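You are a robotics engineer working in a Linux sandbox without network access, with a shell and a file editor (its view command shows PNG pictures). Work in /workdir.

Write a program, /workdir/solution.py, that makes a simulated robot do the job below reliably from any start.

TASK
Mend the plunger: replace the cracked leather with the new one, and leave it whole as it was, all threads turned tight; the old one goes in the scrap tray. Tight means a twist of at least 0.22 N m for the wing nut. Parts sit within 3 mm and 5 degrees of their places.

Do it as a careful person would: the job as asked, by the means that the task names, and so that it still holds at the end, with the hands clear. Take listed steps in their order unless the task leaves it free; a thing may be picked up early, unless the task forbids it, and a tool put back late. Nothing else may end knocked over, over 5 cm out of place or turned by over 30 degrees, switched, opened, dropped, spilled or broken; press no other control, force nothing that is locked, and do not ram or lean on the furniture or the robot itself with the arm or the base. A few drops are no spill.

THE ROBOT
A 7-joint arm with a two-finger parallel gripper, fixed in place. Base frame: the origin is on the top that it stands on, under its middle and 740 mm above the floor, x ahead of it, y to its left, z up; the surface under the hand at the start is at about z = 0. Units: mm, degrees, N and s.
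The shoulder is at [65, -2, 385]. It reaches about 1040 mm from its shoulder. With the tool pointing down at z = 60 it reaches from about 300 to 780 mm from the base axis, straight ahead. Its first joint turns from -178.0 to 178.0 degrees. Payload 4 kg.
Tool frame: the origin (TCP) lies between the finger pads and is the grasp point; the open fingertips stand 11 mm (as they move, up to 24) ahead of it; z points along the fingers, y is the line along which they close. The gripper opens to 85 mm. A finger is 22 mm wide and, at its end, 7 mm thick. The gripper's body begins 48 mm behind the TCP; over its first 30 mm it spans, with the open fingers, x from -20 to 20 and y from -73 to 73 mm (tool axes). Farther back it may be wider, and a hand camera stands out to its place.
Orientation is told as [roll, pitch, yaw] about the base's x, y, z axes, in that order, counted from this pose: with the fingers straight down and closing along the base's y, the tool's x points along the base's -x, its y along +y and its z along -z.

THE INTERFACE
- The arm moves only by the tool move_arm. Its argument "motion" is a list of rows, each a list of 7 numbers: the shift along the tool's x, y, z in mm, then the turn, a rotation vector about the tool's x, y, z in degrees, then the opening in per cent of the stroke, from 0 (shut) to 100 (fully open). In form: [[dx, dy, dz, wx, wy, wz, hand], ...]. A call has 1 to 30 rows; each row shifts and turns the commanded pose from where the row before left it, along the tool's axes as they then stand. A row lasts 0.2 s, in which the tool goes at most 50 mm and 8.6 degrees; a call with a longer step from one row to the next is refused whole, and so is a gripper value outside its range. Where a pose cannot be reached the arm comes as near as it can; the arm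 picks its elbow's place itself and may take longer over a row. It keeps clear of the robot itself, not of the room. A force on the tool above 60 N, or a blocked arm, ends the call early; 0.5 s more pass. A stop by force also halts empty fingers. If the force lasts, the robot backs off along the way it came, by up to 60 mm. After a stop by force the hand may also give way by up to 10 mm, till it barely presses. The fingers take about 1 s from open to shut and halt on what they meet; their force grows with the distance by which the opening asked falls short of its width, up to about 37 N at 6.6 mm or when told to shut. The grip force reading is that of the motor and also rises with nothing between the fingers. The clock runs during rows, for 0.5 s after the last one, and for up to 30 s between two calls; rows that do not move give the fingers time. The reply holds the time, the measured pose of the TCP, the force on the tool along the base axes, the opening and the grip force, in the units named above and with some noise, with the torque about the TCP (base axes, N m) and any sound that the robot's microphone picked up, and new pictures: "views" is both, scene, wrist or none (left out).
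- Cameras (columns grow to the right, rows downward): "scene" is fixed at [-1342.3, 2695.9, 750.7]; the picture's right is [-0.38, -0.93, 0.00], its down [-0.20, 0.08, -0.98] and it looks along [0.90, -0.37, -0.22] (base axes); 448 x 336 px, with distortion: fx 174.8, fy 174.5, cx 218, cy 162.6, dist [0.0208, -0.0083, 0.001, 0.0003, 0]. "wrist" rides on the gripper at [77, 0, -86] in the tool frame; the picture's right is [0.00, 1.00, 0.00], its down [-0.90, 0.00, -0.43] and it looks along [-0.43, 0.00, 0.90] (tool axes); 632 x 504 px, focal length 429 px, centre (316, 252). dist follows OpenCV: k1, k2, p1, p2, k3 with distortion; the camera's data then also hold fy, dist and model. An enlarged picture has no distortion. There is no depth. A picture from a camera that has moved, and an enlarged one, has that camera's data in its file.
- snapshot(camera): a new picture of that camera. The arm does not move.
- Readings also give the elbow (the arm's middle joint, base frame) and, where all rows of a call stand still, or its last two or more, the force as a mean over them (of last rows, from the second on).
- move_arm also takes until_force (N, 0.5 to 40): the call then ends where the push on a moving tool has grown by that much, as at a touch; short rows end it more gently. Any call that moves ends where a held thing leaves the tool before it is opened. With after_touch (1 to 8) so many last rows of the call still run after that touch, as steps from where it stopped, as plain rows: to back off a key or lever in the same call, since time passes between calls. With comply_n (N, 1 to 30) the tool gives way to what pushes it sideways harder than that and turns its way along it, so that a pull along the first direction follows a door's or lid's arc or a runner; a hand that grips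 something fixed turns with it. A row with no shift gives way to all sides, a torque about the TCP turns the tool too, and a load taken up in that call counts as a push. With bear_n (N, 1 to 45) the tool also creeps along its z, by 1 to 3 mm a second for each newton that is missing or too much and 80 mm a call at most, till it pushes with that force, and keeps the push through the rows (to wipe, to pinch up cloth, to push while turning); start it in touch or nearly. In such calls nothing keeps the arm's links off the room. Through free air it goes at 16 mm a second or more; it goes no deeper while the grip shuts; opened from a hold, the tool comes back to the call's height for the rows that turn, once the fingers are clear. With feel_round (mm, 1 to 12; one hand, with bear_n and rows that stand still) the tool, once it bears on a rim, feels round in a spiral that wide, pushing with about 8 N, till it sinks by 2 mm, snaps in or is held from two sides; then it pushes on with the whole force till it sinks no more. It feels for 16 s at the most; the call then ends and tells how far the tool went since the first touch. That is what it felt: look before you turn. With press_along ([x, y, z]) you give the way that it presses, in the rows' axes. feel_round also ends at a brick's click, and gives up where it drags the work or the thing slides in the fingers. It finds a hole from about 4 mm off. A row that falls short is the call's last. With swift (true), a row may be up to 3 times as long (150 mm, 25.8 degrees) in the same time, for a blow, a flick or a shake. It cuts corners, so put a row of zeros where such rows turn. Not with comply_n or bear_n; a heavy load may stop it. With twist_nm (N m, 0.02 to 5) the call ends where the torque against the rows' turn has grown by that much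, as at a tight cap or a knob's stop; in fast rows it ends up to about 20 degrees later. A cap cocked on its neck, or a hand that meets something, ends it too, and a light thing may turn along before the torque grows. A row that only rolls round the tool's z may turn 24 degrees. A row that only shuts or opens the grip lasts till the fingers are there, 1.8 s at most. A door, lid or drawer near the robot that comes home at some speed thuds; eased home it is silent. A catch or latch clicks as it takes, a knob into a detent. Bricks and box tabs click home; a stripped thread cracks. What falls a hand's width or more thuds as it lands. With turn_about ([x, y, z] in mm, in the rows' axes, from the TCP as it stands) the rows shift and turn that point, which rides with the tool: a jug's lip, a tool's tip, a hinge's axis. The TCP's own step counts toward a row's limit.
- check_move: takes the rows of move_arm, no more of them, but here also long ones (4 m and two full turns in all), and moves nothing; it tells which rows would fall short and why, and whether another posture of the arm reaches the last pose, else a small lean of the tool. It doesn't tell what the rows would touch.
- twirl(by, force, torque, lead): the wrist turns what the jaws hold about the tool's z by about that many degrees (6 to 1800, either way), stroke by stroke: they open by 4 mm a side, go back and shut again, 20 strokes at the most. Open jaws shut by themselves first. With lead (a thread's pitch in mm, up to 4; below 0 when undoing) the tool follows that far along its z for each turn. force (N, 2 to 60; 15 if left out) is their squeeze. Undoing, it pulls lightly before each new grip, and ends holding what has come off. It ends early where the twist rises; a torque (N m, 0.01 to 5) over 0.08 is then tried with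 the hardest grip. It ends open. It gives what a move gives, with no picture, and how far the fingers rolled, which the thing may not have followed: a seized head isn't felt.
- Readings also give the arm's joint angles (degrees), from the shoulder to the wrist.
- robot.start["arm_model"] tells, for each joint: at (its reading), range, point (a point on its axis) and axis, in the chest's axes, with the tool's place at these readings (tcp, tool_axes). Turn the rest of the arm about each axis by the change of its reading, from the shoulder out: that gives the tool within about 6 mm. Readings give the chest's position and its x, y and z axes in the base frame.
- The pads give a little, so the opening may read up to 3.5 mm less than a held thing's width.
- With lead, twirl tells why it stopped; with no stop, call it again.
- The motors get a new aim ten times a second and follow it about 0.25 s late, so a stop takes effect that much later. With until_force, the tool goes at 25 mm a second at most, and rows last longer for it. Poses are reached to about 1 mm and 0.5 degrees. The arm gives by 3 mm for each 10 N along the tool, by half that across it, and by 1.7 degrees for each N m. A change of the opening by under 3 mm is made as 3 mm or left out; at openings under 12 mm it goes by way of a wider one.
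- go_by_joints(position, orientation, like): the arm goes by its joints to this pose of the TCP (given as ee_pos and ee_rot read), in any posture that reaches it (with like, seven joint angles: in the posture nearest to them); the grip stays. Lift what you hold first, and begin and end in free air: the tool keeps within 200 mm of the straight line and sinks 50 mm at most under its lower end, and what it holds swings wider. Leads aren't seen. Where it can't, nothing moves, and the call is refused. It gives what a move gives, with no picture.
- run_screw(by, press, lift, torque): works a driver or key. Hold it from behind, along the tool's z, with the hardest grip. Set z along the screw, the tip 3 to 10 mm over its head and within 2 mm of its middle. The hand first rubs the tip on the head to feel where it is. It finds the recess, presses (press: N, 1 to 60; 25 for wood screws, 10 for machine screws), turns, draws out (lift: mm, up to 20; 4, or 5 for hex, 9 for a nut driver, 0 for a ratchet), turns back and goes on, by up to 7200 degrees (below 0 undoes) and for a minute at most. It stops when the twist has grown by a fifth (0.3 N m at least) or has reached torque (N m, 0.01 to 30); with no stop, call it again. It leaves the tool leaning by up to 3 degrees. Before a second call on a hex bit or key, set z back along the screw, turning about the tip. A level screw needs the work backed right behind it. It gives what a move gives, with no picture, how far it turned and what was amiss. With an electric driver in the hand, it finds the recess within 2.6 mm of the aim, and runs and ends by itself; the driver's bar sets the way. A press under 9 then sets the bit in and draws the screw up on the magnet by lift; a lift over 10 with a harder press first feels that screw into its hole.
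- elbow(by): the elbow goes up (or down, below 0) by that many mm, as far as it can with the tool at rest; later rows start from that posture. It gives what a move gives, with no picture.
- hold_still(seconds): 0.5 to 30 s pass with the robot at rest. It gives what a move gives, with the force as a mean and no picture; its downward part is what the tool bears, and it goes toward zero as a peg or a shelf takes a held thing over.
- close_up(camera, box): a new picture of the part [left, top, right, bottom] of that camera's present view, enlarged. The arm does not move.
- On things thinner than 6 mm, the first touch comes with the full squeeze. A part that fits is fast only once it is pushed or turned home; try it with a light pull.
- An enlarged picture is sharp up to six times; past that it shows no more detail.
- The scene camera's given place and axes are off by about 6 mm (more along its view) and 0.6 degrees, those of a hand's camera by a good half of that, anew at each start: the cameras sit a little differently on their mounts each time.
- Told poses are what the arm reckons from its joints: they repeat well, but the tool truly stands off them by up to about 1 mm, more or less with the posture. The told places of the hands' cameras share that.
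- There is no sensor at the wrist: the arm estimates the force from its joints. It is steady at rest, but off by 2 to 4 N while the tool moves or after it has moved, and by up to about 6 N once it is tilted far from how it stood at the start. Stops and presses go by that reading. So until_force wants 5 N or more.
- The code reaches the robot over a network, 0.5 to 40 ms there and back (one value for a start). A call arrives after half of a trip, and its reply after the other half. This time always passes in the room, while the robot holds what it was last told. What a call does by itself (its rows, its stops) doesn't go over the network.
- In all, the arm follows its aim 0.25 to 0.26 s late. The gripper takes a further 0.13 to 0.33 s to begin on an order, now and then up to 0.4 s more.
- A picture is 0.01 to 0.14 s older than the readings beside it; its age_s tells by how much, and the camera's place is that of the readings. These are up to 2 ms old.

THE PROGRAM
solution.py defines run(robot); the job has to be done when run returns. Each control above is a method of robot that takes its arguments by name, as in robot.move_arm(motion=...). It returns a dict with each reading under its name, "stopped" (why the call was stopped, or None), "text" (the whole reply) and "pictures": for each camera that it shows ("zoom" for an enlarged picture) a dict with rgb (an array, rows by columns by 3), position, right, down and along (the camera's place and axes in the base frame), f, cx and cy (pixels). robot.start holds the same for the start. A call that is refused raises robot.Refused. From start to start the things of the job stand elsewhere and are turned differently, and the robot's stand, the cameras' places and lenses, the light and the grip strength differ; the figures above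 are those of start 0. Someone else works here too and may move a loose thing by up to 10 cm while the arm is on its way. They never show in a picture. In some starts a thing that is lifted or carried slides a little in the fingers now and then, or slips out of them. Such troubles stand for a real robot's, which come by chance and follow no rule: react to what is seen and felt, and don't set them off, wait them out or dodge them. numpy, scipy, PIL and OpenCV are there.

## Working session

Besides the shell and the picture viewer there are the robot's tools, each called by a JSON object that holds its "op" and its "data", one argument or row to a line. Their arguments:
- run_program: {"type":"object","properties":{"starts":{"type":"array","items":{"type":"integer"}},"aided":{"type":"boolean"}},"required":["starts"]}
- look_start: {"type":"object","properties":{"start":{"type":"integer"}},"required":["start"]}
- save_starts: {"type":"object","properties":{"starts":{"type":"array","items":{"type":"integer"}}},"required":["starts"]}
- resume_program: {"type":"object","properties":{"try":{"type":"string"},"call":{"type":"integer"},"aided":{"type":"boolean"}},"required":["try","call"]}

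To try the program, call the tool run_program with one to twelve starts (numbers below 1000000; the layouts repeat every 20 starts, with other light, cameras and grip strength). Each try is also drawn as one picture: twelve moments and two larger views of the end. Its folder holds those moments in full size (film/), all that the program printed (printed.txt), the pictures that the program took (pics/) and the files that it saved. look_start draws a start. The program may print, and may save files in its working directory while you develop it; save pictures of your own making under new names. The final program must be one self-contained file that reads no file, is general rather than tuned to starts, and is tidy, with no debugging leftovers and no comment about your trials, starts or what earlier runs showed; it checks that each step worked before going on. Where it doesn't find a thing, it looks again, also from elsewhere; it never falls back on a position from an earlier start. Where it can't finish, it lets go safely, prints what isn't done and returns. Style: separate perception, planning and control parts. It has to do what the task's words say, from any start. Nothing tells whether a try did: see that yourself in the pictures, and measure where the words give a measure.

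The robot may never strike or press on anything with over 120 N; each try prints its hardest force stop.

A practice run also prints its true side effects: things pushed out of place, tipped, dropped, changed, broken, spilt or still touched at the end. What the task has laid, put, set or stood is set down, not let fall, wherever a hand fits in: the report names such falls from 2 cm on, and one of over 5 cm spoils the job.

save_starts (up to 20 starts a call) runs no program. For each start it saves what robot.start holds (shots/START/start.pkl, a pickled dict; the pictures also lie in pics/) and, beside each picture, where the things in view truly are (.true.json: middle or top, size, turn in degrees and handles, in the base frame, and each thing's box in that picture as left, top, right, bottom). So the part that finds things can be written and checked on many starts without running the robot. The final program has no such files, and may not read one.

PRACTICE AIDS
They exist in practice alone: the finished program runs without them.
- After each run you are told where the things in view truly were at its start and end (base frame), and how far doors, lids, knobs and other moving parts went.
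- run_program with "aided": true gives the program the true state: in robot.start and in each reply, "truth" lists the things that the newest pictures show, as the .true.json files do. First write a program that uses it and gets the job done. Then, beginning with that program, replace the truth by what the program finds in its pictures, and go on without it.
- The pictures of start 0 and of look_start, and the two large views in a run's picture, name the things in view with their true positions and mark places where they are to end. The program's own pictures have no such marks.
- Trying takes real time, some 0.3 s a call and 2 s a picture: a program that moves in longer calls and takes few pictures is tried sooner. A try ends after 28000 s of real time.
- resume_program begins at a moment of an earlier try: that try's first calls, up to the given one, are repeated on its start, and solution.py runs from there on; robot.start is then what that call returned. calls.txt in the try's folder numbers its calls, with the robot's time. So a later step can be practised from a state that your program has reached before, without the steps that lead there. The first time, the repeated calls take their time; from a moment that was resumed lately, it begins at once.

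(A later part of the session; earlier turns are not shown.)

```bash
cd /workdir; ls; ls dev; wc -l dev/p*.py; cat dev/build.sh; cat dev/p0_head.py
```

```text
__pycache__
dev
pics
runs
shots
solution.py
start0
build.sh
data.py
e1.py
e10.py
e10q.py
e11.py
e12.py
e2.py
e3.py
e4.py
e5.py
e6.py
e7.py
e8.py
e9.py
ins.py
last.sh
lib.py
m.png
m0.png
m1.png
mk.sh
mont.py
old
p0_head.py
p1_see.py
p2_things.py
p3_plan.py
p4_ctl.py
p5_job.py
p9_dev.py
r.py
sm.py
t1.py
t10.py
t11.py
t2.py
t3.py
t4.py
t5.py
t6.py
t7.py
t8.py
t9.py
u1.py
u2.py
u3.py
u4.py
u5.py
u6.py
u7.py
u8.py
v1.py
x1.py
x2.py
x3.py
x4.py
  139 dev/p0_head.py
  244 dev/p1_see.py
  264 dev/p2_things.py
  313 dev/p3_plan.py
  129 dev/p4_ctl.py
  596 dev/p5_job.py
   87 dev/p9_dev.py
 1772 total
#!/bin/bash
# dev/build.sh [final]
cd /workdir; if [ "$1" = final ]; then cat dev/p[0-5]_*.py > solution.py; else cat dev/p[0-5]_*.py dev/p9_dev.py $2 > solution.py; fi; python3 -m py_compile solution.py && wc -l solution.py
"""Mend the pump plunger: swap its cracked cup leather for the new one.

The wing nut, the valve cage and the brass ring come off the stud and are parked on
the bench, the cracked leather goes into the scrap tray, and the stack is built up
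again on the new leather and screwed tight.

Units are mm, degrees, N and N m. A pose is a 4 x 4 matrix in the robot's base frame.
"""
import contextlib
import itertools

import cv2
import numpy as np
from scipy.optimize import least_squares, minimize
from scipy.spatial import cKDTree
from scipy.spatial.transform import Rotation


class Trouble(Exception):
    """A step cannot be finished."""


class NoWay(Trouble):
    """None of the poses that would serve can be reached."""


# ======================================================================== geometry

UP = np.array([0., 0., 1.])
TOOL_DOWN = np.diag([-1., 1., -1., 1.])
CAMERA_IN_TOOL = np.array([77., 0., -86.])


def pose_of(position=(0, 0, 0), rpy=(0, 0, 0)):
    pose = np.eye(4)
    pose[:3, :3] = Rotation.from_euler('xyz', rpy, degrees=True).as_matrix()
    pose[:3, 3] = position
    return pose


def tool_pose(position, yaw, lean=0., roll=0.):
    """Fingers down, turned by yaw; a positive lean lifts the camera's side."""
    return pose_of(position, (roll, lean, yaw)) @ TOOL_DOWN


def tool_angles(pose):
    """Roll, lean and yaw of a tool pose."""
    return Rotation.from_matrix((pose @ TOOL_DOWN)[:3, :3]).as_euler('xyz', degrees=True)


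def twist_pose(twist):
    """Pose of a shift and a rotation vector."""
    pose = np.eye(4)
    pose[:3, :3] = Rotation.from_rotvec(twist[3:], degrees=True).as_matrix()
    pose[:3, 3] = twist[:3]
    return pose


def twist_of(pose):
    return np.r_[pose[:3, 3], Rotation.from_matrix(pose[:3, :3]).as_rotvec(degrees=True)]


def level_poses(xy, yaws):
    """A stack of upright poses on the bench."""
    poses = np.tile(np.eye(4), (len(xy), 1, 1))
    cos, sin = np.cos(np.radians(yaws)), np.sin(np.radians(yaws))
    poses[:, 0, 0], poses[:, 0, 1], poses[:, 1, 0], poses[:, 1, 1] = cos, -sin, sin, cos
    poses[:, :2, 3] = xy
    return poses


def inverse(pose):
    return np.linalg.inv(pose)


def placed(pose, points):
    """The points carried by one pose, or by each of a stack of poses."""
    return points @ np.swapaxes(pose[..., :3, :3], -1, -2) + pose[..., None, :3, 3]


def shifted(pose, shift):
    return pose_of(shift) @ pose


def raised(pose, height):
    return shifted(pose, height * UP)


def wrapped(angle, period=360.):
    return (angle + period / 2) % period - period / 2


def bearing(vector):
    return np.degrees(np.arctan2(vector[1], vector[0]))


def heading(angle):
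    return np.array([np.cos(np.radians(angle)), np.sin(np.radians(angle)), 0.])


def tilt_of(pose):
    return np.degrees(np.arccos(np.clip(pose[..., 2, 2], -1, 1)))


def unit(vectors):
    return vectors / (np.linalg.norm(vectors, axis=-1, keepdims=True) + 1e-12)


def angle_about(axes, first, second):
    """Row by row, the angle from the first vector to the second about the axis."""
    return np.degrees(np.arctan2((axes * np.cross(first, second)).sum(1), (first * second).sum(1)))


def excess(value, limit):
    return np.maximum(value - limit, 0)


def circle(radius, z, count=24, centre=(0, 0)):
    angle = (np.arange(count) + .5) * 2 * np.pi / count
    return np.c_[centre[0] + radius * np.cos(angle), centre[1] + radius * np.sin(angle),
                 np.full(count, float(z))]


def polygon(corners, spacing):
    """Points along the sides of a closed polygon."""
    corners = np.asarray(corners, float)
    return np.vstack([np.linspace(a, b, int(np.ceil(np.linalg.norm(b - a) / spacing)), False)
                      for a, b in zip(corners, np.roll(corners, -1, 0))])


def rectangle(half_x, half_y, z, spacing):
    return polygon([(half_x, half_y, z), (-half_x, half_y, z),
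                    (-half_x, -half_y, z), (half_x, -half_y, z)], spacing)


def lattice(*axes):
    return np.array(list(itertools.product(*axes)), float)
```

```bash
cd /workdir; cat dev/p5_job.py
```

```text
# ========================================================================= the job

OLD_STACK = (OLD_LEATHER, RING, CAGE, NUT)
NEW_STACK = (NEW_LEATHER, RING, CAGE, NUT)
PITCH = 1.5
NUT_LOOSE = 152.        # the height of the nut's underside where its thread begins
TIGHT = .9              # well over the twist asked for, as the reading can be 0.35 off
SEATED = 2.2            # how far over its seat a part may be measured
GOOD_FIT = .45
HIGH = 470.             # the hand clears everything on the bench at this height


class Job:
    """Looks at how things stand, does the next thing that is needed, and checks it."""

    def __init__(self, robot):
        self.arm = Arm(robot)
        self.kinematics = Kinematics(robot.start)
        self.planner = Planner(self.kinematics)
        self.bench = self.mount = self.plunger = self.tray = None
        self.poses, self.unsure = {}, set()
        self.part = self.hold = None
        self.goal = self.hover = None
        self.swing = 0.
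        self.jammed = self.tight = False

    # ------------------------------------------------------------ what is known

    @property
    def axis(self):
        return self.plunger[:3, 3]

    @property
    def load(self):
        return None if self.hold is None else placed(self.hold, self.part.body)

    def off_axis(self, pose):
        return np.hypot(*(pose[:2, 3] - self.axis[:2]))

    def on_stud(self, pose):
        return self.off_axis(pose) < 6 and NEW_LEATHER.seat - 8 < pose[2, 3] < STUD_TIP + 3

    def floor_at(self, point):
        for pose, half, z in ((self.tray, TRAY_HALF, TRAY_FLOOR),
                              (self.plunger, PLATE_HALF, PLATE_TOP)):
            if np.all(abs(placed(inverse(pose), point[None])[0, :2]) < half):
                return z
        return 0.

    def in_place(self, part):
        pose = self.poses[part]
        if part is OLD_LEATHER:
            points = abs(placed(inverse(self.tray) @ pose, part.body))
            return np.all(points[:, :2] < np.add(TRAY_HALF, 3)) and points[:, 2].min() < 10
        seated = not self.jammed if part is NUT else pose[2, 3] < part.seat + SEATED
        return self.on_stud(pose) and seated

    def settled(self, part, pose):
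        """A loose part's pose, put right where it is nearly upright or nearly on the floor."""
        if part is RING and tilt_of(pose) > 90:
            pose = overturned(part, pose)
        if tilt_of(pose) < 7:
            pose = pose_of(part.centre(pose) - part.middle, (0, 0, bearing(pose[:3, 0])))
        height = part.lowest(pose) - self.floor_at(part.centre(pose))
        return raised(pose, -height) if abs(height) < 5 else pose

    def remember(self, part, pose):
        self.unsure.discard(part)
        self.planner.forget(part.name)
        if not self.on_stud(pose):
            pose = self.settled(part, pose)
            self.planner.note(part.name, placed(pose, part.body), placed(pose, 1.1 * part.body))
        self.poses[part] = pose

    # ------------------------------------------------------------ getting about

    def travel(self, poses):
        """Go to the first of the poses if the way there, and on through the rest, is open."""
        for route in self.planner.routes(self.arm.pose, poses[0], self.arm.gap, self.load)[:3]:
            if self.arm.can_follow(route + poses[1:]):
                self.hover = None
                self.arm.follow(route)
                self.arm.raise_elbow()
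                self.arm.settle(poses[0], within=1.5)
                return max(self.arm.off(poses[0])) < 3
        return False

    def reach(self, options, what, gap=None, ignore=()):
        """Go to the first pose of the best option that works; returns that option's poses."""
        self.arm.raise_elbow()
        for _ in range(2):
            for poses in self.planner.ranked(options, gap or self.arm.gap, self.load, ignore)[:8]:
                self.goal = poses[-1]
                if self.travel(poses):
                    self.hover = poses[0]
                    return poses
                self.planner.shunned.append(self.goal)
            self.unflip()
        raise NoWay(f'there is no clear way to {what}')

    def back_off(self):
        """Return the way the hand came down, without turning."""
        shift = 30 * UP if self.hover is None else (self.hover - self.arm.pose)[:3, 3]
        if np.hypot(*shift[:2]) < 10:
            shift = max(shift[2], 0) * UP
        self.arm.follow([shifted(self.arm.pose, shift)], step=10)

    def unflip(self):
        """Bring a flipped wrist back to the plain posture, high over the bench."""
        if self.arm.joints[5] > 0 and abs(self.arm.joints[4]) < 130:
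            return
        around, self.hover = bearing(self.arm.pose[:3, 3]), None
        self.arm.follow([raised(self.arm.pose, excess(HIGH, self.arm.pose[2, 3]))])
        upright = tool_pose((0, 0, 0), around + 180 + swing_of(self.arm.pose))
        for outward in (35, 50):
            pose = shifted(twist_pose(np.r_[0, 0, 0, outward * heading(around - 90)]) @ upright,
                           600 * heading(around) + HIGH * UP)
            self.arm.follow(glide(self.arm.pose, pose))
            if self.arm.jump(pose, self.kinematics.posture(pose[None])[0][0]):
                return

    def look(self, without=()):
        """A view from where the hand is, with the things named left out of it."""
        view = View(self.arm.picture(), self.arm.pose, self.arm.gap, self.bench, self.mount)
        for name in self.planner.hulls.keys() & set(without):
            view.leave_out(self.planner.hulls[name])
        return view

    def look_at(self, target, distance, leans=(-10, 5, 22, 38, 55), earlier=(), without=()):
        dip = 25 if self.hold is None else 3
        self.reach(self.planner.viewpoints(self.arm.pose, target, distance, dip, leans, earlier),
                   'a viewpoint')
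        return self.look(without)

    def views_round(self, spot, distance, without):
        """Views of the spot, and then of the bench farther and farther round it."""
        spot = spot * (1, 1, 0)
        targets = [(spot, distance), (spot, 520)]
        targets += [(spot + away * heading(angle), 520)
                    for away, step in ((220, 60), (480, 40)) for angle in range(0, 360, step)]
        for target, distance in targets:
            if 220 < np.linalg.norm(target) < 1000:
                with contextlib.suppress(NoWay):
                    yield self.look_at(target, distance, without=without)

    # ------------------------------------------------------------ finding things

    def sweep(self, arounds, lean):
        """Pictures from high up, along an arc round the robot."""
        shots = []
        for around in arounds:
            goal = viewing_pose(590 * heading(around) + 640 * UP, 0, around + 180, lean, 0)
            if shots or not self.arm.jump(goal, self.kinematics.posture(goal[None])[0][0]):
                self.arm.follow(glide(self.arm.pose, goal))
            shots.append((self.arm.picture(), self.arm.pose, self.arm.gap))
        return shots

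    def survey(self):
        """Find the plunger, the tray, the new leather and what is in the way."""
        self.arm.opening = STROKE
        self.arm.follow([raised(self.arm.pose, excess(HIGH, self.arm.pose[2, 3]))])
        shots = []
        for arounds, lean in (((70, 45, 20, -5, -30), 26), ((-30, 0, 30, 60, 90), 45),
                              ((120, 95, 60, 30, 0, -30, -60, -90), 12)):
            shots += self.sweep(arounds, lean)
            self.bench = bench_colour([picture for picture, _, _ in shots])
            views = [View(*shot, self.bench) for shot in shots]
            found = [best_of(search([view], shape) for view in views)
                     for shape in (PLUNGER, TRAY, LEATHER_ON_BENCH)]
            if all(score > .75 for _, score in found):
                break
        else:
            raise Trouble('the plunger, the tray or the new leather is not to be seen')
        self.plunger, self.tray, leather = (pose for pose, _ in found)
        leaflet = find_leaflet(views)
        if leaflet is not None:
            self.planner.note_leaflet(leaflet)
        self.planner.note_plunger(self.plunger)
        self.planner.note_tray(self.tray)
        self.remember(NEW_LEATHER, leather)
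        self.planner.map_bench(views)

    def measure_plunger(self):
        """Look at the plunger from all round, to fix its axis and the camera's mount."""
        def over(z, swing, lean=0):
            return tool_pose(self.axis + z * UP, yaw_at(self.axis, swing), lean)

        options = [([over(300, swing, 20)] + [over(170, swing + s) for s in range(-110, 111, 55)],
                    abs(swing) / 3) for swing in range(-30, 31, 10)]
        self.swing = swing_of(self.reach(options, 'the plunger', ignore=('stack',))[0])
        views = [self.look()]
        for stations in (((215, 100), (250, 0), (215, -100), (205, 0)), ((240, 50), (240, -50))):
            for z, swing in stations:
                self.arm.follow(glide(self.arm.pose, over(z, self.swing + swing)))
                self.arm.wait()
                views.append(self.look())
            result = calibrate(views, self.plunger)
            if result is not None:
                self.mount, self.plunger = result
                self.planner.note_plunger(self.plunger)
                for part in OLD_STACK:
                    self.remember(part, raised(self.plunger, part.seat))
                return
        raise Trouble('the plunger cannot be measured')

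    def find_tray(self):
        for view in self.views_round(self.tray[:3, 3], 280, self.planner.hulls):
            if self.hold is not None:
                view.leave_out(placed(self.arm.pose, self.load))
            pose, score = search([view], TRAY)
            if score > .85:
                self.tray = pose
                return self.planner.note_tray(pose)
        raise Trouble('the scrap tray is not to be found')

    def find_on_stud(self, part):
        """Look from the side for the part on the stud; returns whether it is there."""
        views = []
        for _ in range(2):
            views.append(self.look_at(self.axis + 130 * UP, 220, (-15, -5, 10), views))
            heights = np.arange(part.seat, STUD_TIP + 1, 3)
            pose, fit = part_on_stud(views[-1], part, self.plunger, heights)
            if fit > GOOD_FIT:
                self.remember(part, pose)
                return True
        return False

    def find(self, part):
        """Look for a part that may have fallen or been moved, round where it last was."""
        last, tried = self.poses[part], [self.axis + 1000 * UP]
        self.planner.forget(part.name)
        self.arm.grip(STROKE)
        if self.off_axis(last) < 50 and last[2, 3] > 60 and self.find_on_stud(part):
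            return
        beside = self.planner.hulls.keys() - {'leaflet'}
        for view in self.views_round(last[:3, 3], 380, self.planner.hulls):
            spots = spots_of(view, part)
            for spot in spots[np.argsort(np.linalg.norm(spots - last[:3, 3], axis=1))][:4]:
                if np.linalg.norm(tried - spot, axis=1).min() < 25:
                    continue
                tried.append(spot)
                views = []
                with contextlib.suppress(NoWay):
                    for _ in range(3):
                        views.append(self.look_at(spot, 230, earlier=views, without=beside))
                pose, fit = fallen_part(views + [view] * (len(views) < 2), part, spot)
                if fit > GOOD_FIT:
                    return self.remember(part, pose)
        raise Trouble('it is not to be found')

    # ------------------------------------------------------------ holding parts

    def lower_empty(self, grasp):
        for _ in range(3):
            if not self.arm.approach(grasp):
                return self.arm.settle(grasp, within=.6)
            if self.arm.off(grasp)[0] < 3:
                return
        raise Trouble('the open fingers met something on the way down')

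    def close_on(self, pose):
        """Grip the part, which is at this pose between the open fingers."""
        self.arm.grip(self.part.squeeze)
        hold = inverse(self.arm.pose) @ pose
        if self.arm.empty or not -9 < self.arm.gap - self.part.width(hold) < 3:
            raise Trouble('the fingers did not close on it')
        sides = placed(hold, self.part.body)[:, 1]
        self.hold = shifted(hold, (0, -(sides.min() + sides.max()) / 2, 0))
        self.planner.forget(self.part.name)

    def check_hold(self):
        """See whether the part has slid in the fingers; returns its pose."""
        if self.arm.empty:
            raise Trouble('it is no longer in the fingers')
        hold, fit = part_in_hand(self.look(), self.part, self.hold, self.arm.gap)
        slide = twist_of(inverse(self.hold) @ hold)
        if fit > GOOD_FIT and (np.linalg.norm(slide[:3]) > 2 or np.linalg.norm(slide[3:]) > 3.5):
            self.hold = hold
        return self.arm.pose @ self.hold

    def open_hand(self):
        if self.hold is not None:
            self.poses[self.part], self.hold = self.arm.pose @ self.hold, None
        self.arm.grip(self.part.opening)

    def let_go(self):
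        """Release the part, draw back and see whether it has stayed as it was put."""
        self.open_hand()
        self.back_off()
        part, pose = self.part, self.poses[self.part]
        if self.on_stud(pose):
            pose, fit = part_on_stud(self.look(), part, self.plunger, pose[2, 3] + np.r_[-3, 0])
            if fit > GOOD_FIT and (part is NUT or pose[2, 3] < part.seat + SEATED):
                self.remember(part, pose)
        elif tilt_of(self.settled(part, pose)) < 1:
            pose, fit = settle_part(self.look(), part, self.settled(part, pose), 6)
            if fit > GOOD_FIT:
                self.remember(part, pose)

    def free_hand(self):
        """After a mishap: set down what is still in the fingers, and draw the hand back."""
        self.arm.wait(6)
        if self.hold is None or self.arm.empty or (
                self.part is NUT and self.on_stud(self.arm.pose @ self.hold)):
            self.open_hand()
            self.back_off()
        else:
            self.back_off()
            self.park()

    # ------------------------------------------------------------ on the bench

    def pick_up(self):
        """Take the part from the bench, looking again on the way down.

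        Returns false if it turns out to lie a little way off, so that the plan is stale."""
        part, pose = self.part, self.poses[self.part]
        floor = min(part.lowest(pose), self.floor_at(part.centre(pose)))
        options = [(poses, cost + 90) for poses, cost in rescue_grasps(part, pose, floor)]
        if tilt_of(pose) < 1 and part is not OLD_LEATHER:
            options += working_grasps(part, pose, 65)
        self.arm.grip(part.opening)
        _, halfway, grasp = self.reach(options, 'it', ignore=(part.name,))
        seen, fit = settle_part(self.look(), part, pose, 14)
        if fit < GOOD_FIT:
            raise Trouble('it is not where it was')
        move = seen @ inverse(pose)
        if np.linalg.norm(part.centre(seen) - part.centre(pose)) < 6:
            self.arm.follow([move @ halfway], step=15)
            self.lower_empty(move @ grasp)
            last, fit = settle_part(self.look(), part, seen, 4)
            if fit < GOOD_FIT or np.linalg.norm(part.centre(last) - part.centre(seen)) < 2.5:
                self.close_on(last if fit > GOOD_FIT else seen)
                self.back_off()
                self.check_hold()
                return True
            self.back_off()
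            seen = last
        self.remember(part, seen)
        return False

    def set_down(self, spots, what):
        """Lower the held part onto the best of the spots till it touches, and let go."""
        part, options = self.part, []
        lean = best_rest(part, self.hold)[0]
        for (spot, cost), swing in itertools.product(spots, SWINGS[::2]):
            down = resting_pose(part, self.hold, spot, yaw_at(spot, swing), lean)
            lengthwise = abs((down @ self.hold)[:3, 2] @ heading(bearing(spot)))
            options.append(([raised(down, 65), raised(down, 3)],
                            cost + abs(swing) / 8 + 30 * lengthwise))
        hover, _ = self.reach(options, what, part.opening)
        spot = part.centre(hover @ self.hold) * (1, 1, 0)
        self.check_hold()
        down = resting_pose(part, self.hold, spot + self.floor_at(spot) * UP,
                            tool_angles(hover)[2], best_rest(part, self.hold)[0])
        self.arm.follow([raised(down, 22)], step=15)
        for _ in range(3):
            self.arm.approach(raised(down, -4))
            if self.arm.pose[2, 3] < down[2, 3] + 2.5:
                break
        if self.arm.pose[2, 3] > down[2, 3] + 9:
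            self.planner.note(f'something at {spot}', circle(part.span, 10, centre=spot))
            raise Trouble(f'something is in the way at {what}')
        self.let_go()

    def park(self):
        self.set_down(self.planner.parking_spots(self.arm.pose[:3, 3]), 'a free spot')

    def scrap(self):
        self.find_tray()
        self.set_down([(self.tray[:3, 3] + TRAY_FLOOR * UP, 0)], 'the tray')
        self.find_tray()

    # ------------------------------------------------------------ on the stud

    def take_off_stud(self):
        pose = self.poses[self.part]
        self.arm.grip(self.part.opening)
        options = working_grasps(self.part, pose, STUD_TIP + 22 - pose[2, 3])
        *_, grasp = self.reach(options, 'the stud', ignore=('stack',))
        self.lower_empty(grasp)
        self.close_on(pose)
        self.back_off()
        self.check_hold()

    def slide_on(self):
        """Slide the held part down the stud, turned as it was before if that is easy."""
        part = self.part
        rest = NUT_LOOSE if part is NUT else part.seat
        as_before = bearing(self.plunger[:3, 0]) - bearing(
            (upright_pose(self.hold, self.axis, 0) @ self.hold)[:3, 0])
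        options = []
        for yaw in [yaw_at(self.axis, swing) for swing in SWINGS] + [as_before] * (part is CAGE):
            down = upright_pose(self.hold, self.axis + rest * UP, yaw)
            options.append(([raised(down, STUD_TIP + 22 - rest), down],
                            abs(swing_of(down)) / 8 - 10 * (yaw == as_before)))
        hover, _ = self.reach(options, 'the stud', part.opening, ignore=('stack', 'stand'))
        for _ in range(4):
            self.check_hold()
            if not suits_stud(part, self.hold, self.arm.gap):
                raise Trouble('it has slid too far in the fingers')
            above = self.axis + (STUD_TIP + 5) * UP
            self.arm.settle(upright_pose(self.hold, above, tool_angles(hover)[2]), within=.3)
            if self.work_down(rest):
                return self.let_go()
            self.back_off()
        raise Trouble('it does not go onto the stud')

    def work_down(self, rest):
        """Lower the part, feeling round where it catches; returns whether it got home."""
        pose = self.arm.pose @ self.hold
        for _ in range(5):
            self.arm.approach(raised(self.arm.pose, rest - 3 - (self.arm.pose @ self.hold)[2, 3]))
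            pose = self.check_hold()
            if pose[2, 3] < rest + 1.7 or tilt_of(pose) > 8 or self.off_axis(pose) > 4.5:
                break
            self.arm.feel_round(4 if pose[2, 3] > STUD_TIP - 6 else 2)
        return pose[2, 3] < rest + (1.7 if self.part is NUT else 4.5)

    # ------------------------------------------------------------ the wing nut

    def see_nut(self, height):
        for attempt in range(3):
            heights = height + np.arange(-2, 2.1, 2) * (1 + attempt)
            pose, fit = part_on_stud(self.look(), NUT, self.plunger, heights)
            if fit > .4:
                self.poses[NUT] = pose
                return pose
            self.arm.roll(-20 * np.sign(swing_of(self.arm.pose)))
        raise Trouble('it is not to be seen on the stud')

    def come_to_nut(self):
        self.arm.grip(NUT.opening)
        hover = tool_pose(self.axis + (STUD_TIP + 48) * UP, yaw_at(self.axis, self.swing))
        self.reach([([hover, raised(hover, -35)], 0)], 'the stud', ignore=('stack',))
        return self.see_nut(self.poses[NUT][2, 3])

    def grip_nut(self, nut, way):
        """Take the nut across its hub, as far back as the wrist's stroke allows.

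        way is 1 to undo and -1 to screw down. Returns how far the wrist can then turn."""
        end = yaw_at(self.axis, self.swing + 90 * way)
        stroke = (way * (end - bearing(nut[:3, 0])) - 30) % 180 + 30
        grasp = tool_pose(self.axis + (nut[2, 3] + NUT.grip[1]) * UP, end - way * stroke)
        turn = swing_of(grasp) - swing_of(self.arm.pose)
        if abs(turn) > 8:
            self.arm.roll(turn)
        if self.arm.pose[2, 3] > grasp[2, 3] + 6:
            self.arm.settle(raised(grasp, self.arm.pose[2, 3] - grasp[2, 3]), within=1)
            self.lower_empty(grasp)
        self.arm.settle(grasp, within=.6)
        self.close_on(nut)
        return stroke

    def swing_back(self, way):
        self.open_hand()
        self.arm.roll(self.swing - 90 * way - swing_of(self.arm.pose), rate=23)

    def unscrew(self):
        """Undo the nut in half turns till a light pull lifts it."""
        nut = self.come_to_nut()
        for _ in range(24):
            stroke = self.grip_nut(nut, 1)
            rise = PITCH * stroke / 360
            self.arm.roll(stroke, rise, rate=15 if nut[2, 3] < NUT.seat + 1 else 20)
            height = nut[2, 3] + rise
            if height > NUT_LOOSE - PITCH / 2:
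                before = self.arm.pose
                held_back = self.arm.approach(raised(before, 5))
                if not held_back and self.check_hold()[2, 3] > height + 3:
                    self.jammed = False
                    self.back_off()
                    self.check_hold()
                    return
                self.arm.follow([before])
            self.swing_back(1)
            nut = self.see_nut(height)
        raise Trouble('it does not come off')

    def screw_down(self):
        """Run the nut down in half turns and tighten it on its seat."""
        nut, stops = self.come_to_nut(), 0
        for _ in range(24):
            stroke = self.grip_nut(nut, -1)
            drop = PITCH * stroke / 360
            seating = nut[2, 3] - drop < NUT.seat + 1.6
            push = 1. * (nut[2, 3] > NUT_LOOSE - 1)
            met = self.arm.roll(-stroke, -drop - push, rate=8 if seating else 18, twist_nm=.45)
            if met and seating and self.tighten():
                self.tight = True
                return self.let_go()
            stops = stops + 1 if met and not seating else 0
            if stops == 3:
                break
            self.swing_back(-1)
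            nut = self.see_nut(nut[2, 3] - drop / 2)
        self.jammed = True
        self.unsure.add(CAGE)
        raise Trouble('it does not run down to its seat')

    def tighten(self):
        """Turn on in small steps; returns whether the nut came to hold the full twist."""
        while swing_of(self.arm.pose) > self.swing - 120:
            if self.arm.twist > TIGHT:
                return True
            self.arm.roll(-5, rate=3)
        return False

    # ------------------------------------------------------------ the order of work

    def remove(self):
        """Take the part off the stud, or from where it fell, and put it away."""
        if not self.on_stud(self.poses[self.part]):
            if not self.pick_up():
                return
        elif self.part is NUT:
            self.unscrew()
        else:
            self.take_off_stud()
        if self.part is OLD_LEATHER:
            self.scrap()
        else:
            self.park()

    def add(self):
        """Put the part on the stud; if it lies badly for that, set it down better first."""
        if self.pick_up():
            if suits_stud(self.part, self.hold, self.arm.gap):
                self.slide_on()
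            else:
                self.park()

    def next_step(self):
        """The part to deal with next and what to do with it; None once the job is done."""
        stack = sorted((part for part, pose in self.poses.items() if self.on_stud(pose)),
                       key=lambda part: self.poses[part][2, 3])
        if not all(part is wanted and self.in_place(part) for part, wanted in zip(stack, NEW_STACK)):
            return stack[-1], self.remove
        if not self.in_place(OLD_LEATHER):
            return OLD_LEATHER, self.remove
        if len(stack) < len(NEW_STACK):
            return NEW_STACK[len(stack)], self.add
        return None if self.tight else (NUT, self.screw_down)

    def work(self):
        self.survey()
        self.measure_plunger()
        mishap = False
        for _ in range(45):
            try:
                if mishap:
                    self.free_hand()
                    mishap = False
                self.unflip()
                for self.part in list(self.unsure):
                    self.find(self.part)
                step = self.next_step()
                if step is None:
                    return
                self.part, action = step
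                self.unsure.add(self.part)
                action()
            except Trouble as trouble:
                print(f'Trouble with the {self.part.name}: {trouble}.')
                self.planner.shunned.append(self.goal)
                mishap = True
        raise Trouble('too much went wrong')

    def withdraw(self):
        """Leave the hand empty and well clear of the work."""
        for _ in range(3):
            with contextlib.suppress(Trouble):
                if self.hold is not None or not self.arm.empty:
                    self.free_hand()
                self.arm.follow([raised(self.arm.pose, excess(300, self.arm.pose[2, 3]))])
                return

    def left_to_do(self):
        def placed_right(part):
            return self.mount is not None and part not in self.unsure and self.in_place(part)

        done = {'the cracked leather is not in the scrap tray': placed_right(OLD_LEATHER),
                **{f'the {part.name} is not in its place': placed_right(part) for part in NEW_STACK},
                'the wing nut is not tightened': self.tight}
        return [task for task, is_done in done.items() if not is_done]


def run(robot):
    job = Job(robot)
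    try:
        job.work()
    except Trouble as trouble:
        print(f'Giving up: {trouble}.')
    job.withdraw()
    left = job.left_to_do()
    print('Not done: ' + '; '.join(left) + '.' if left else 'The plunger is mended.')
```

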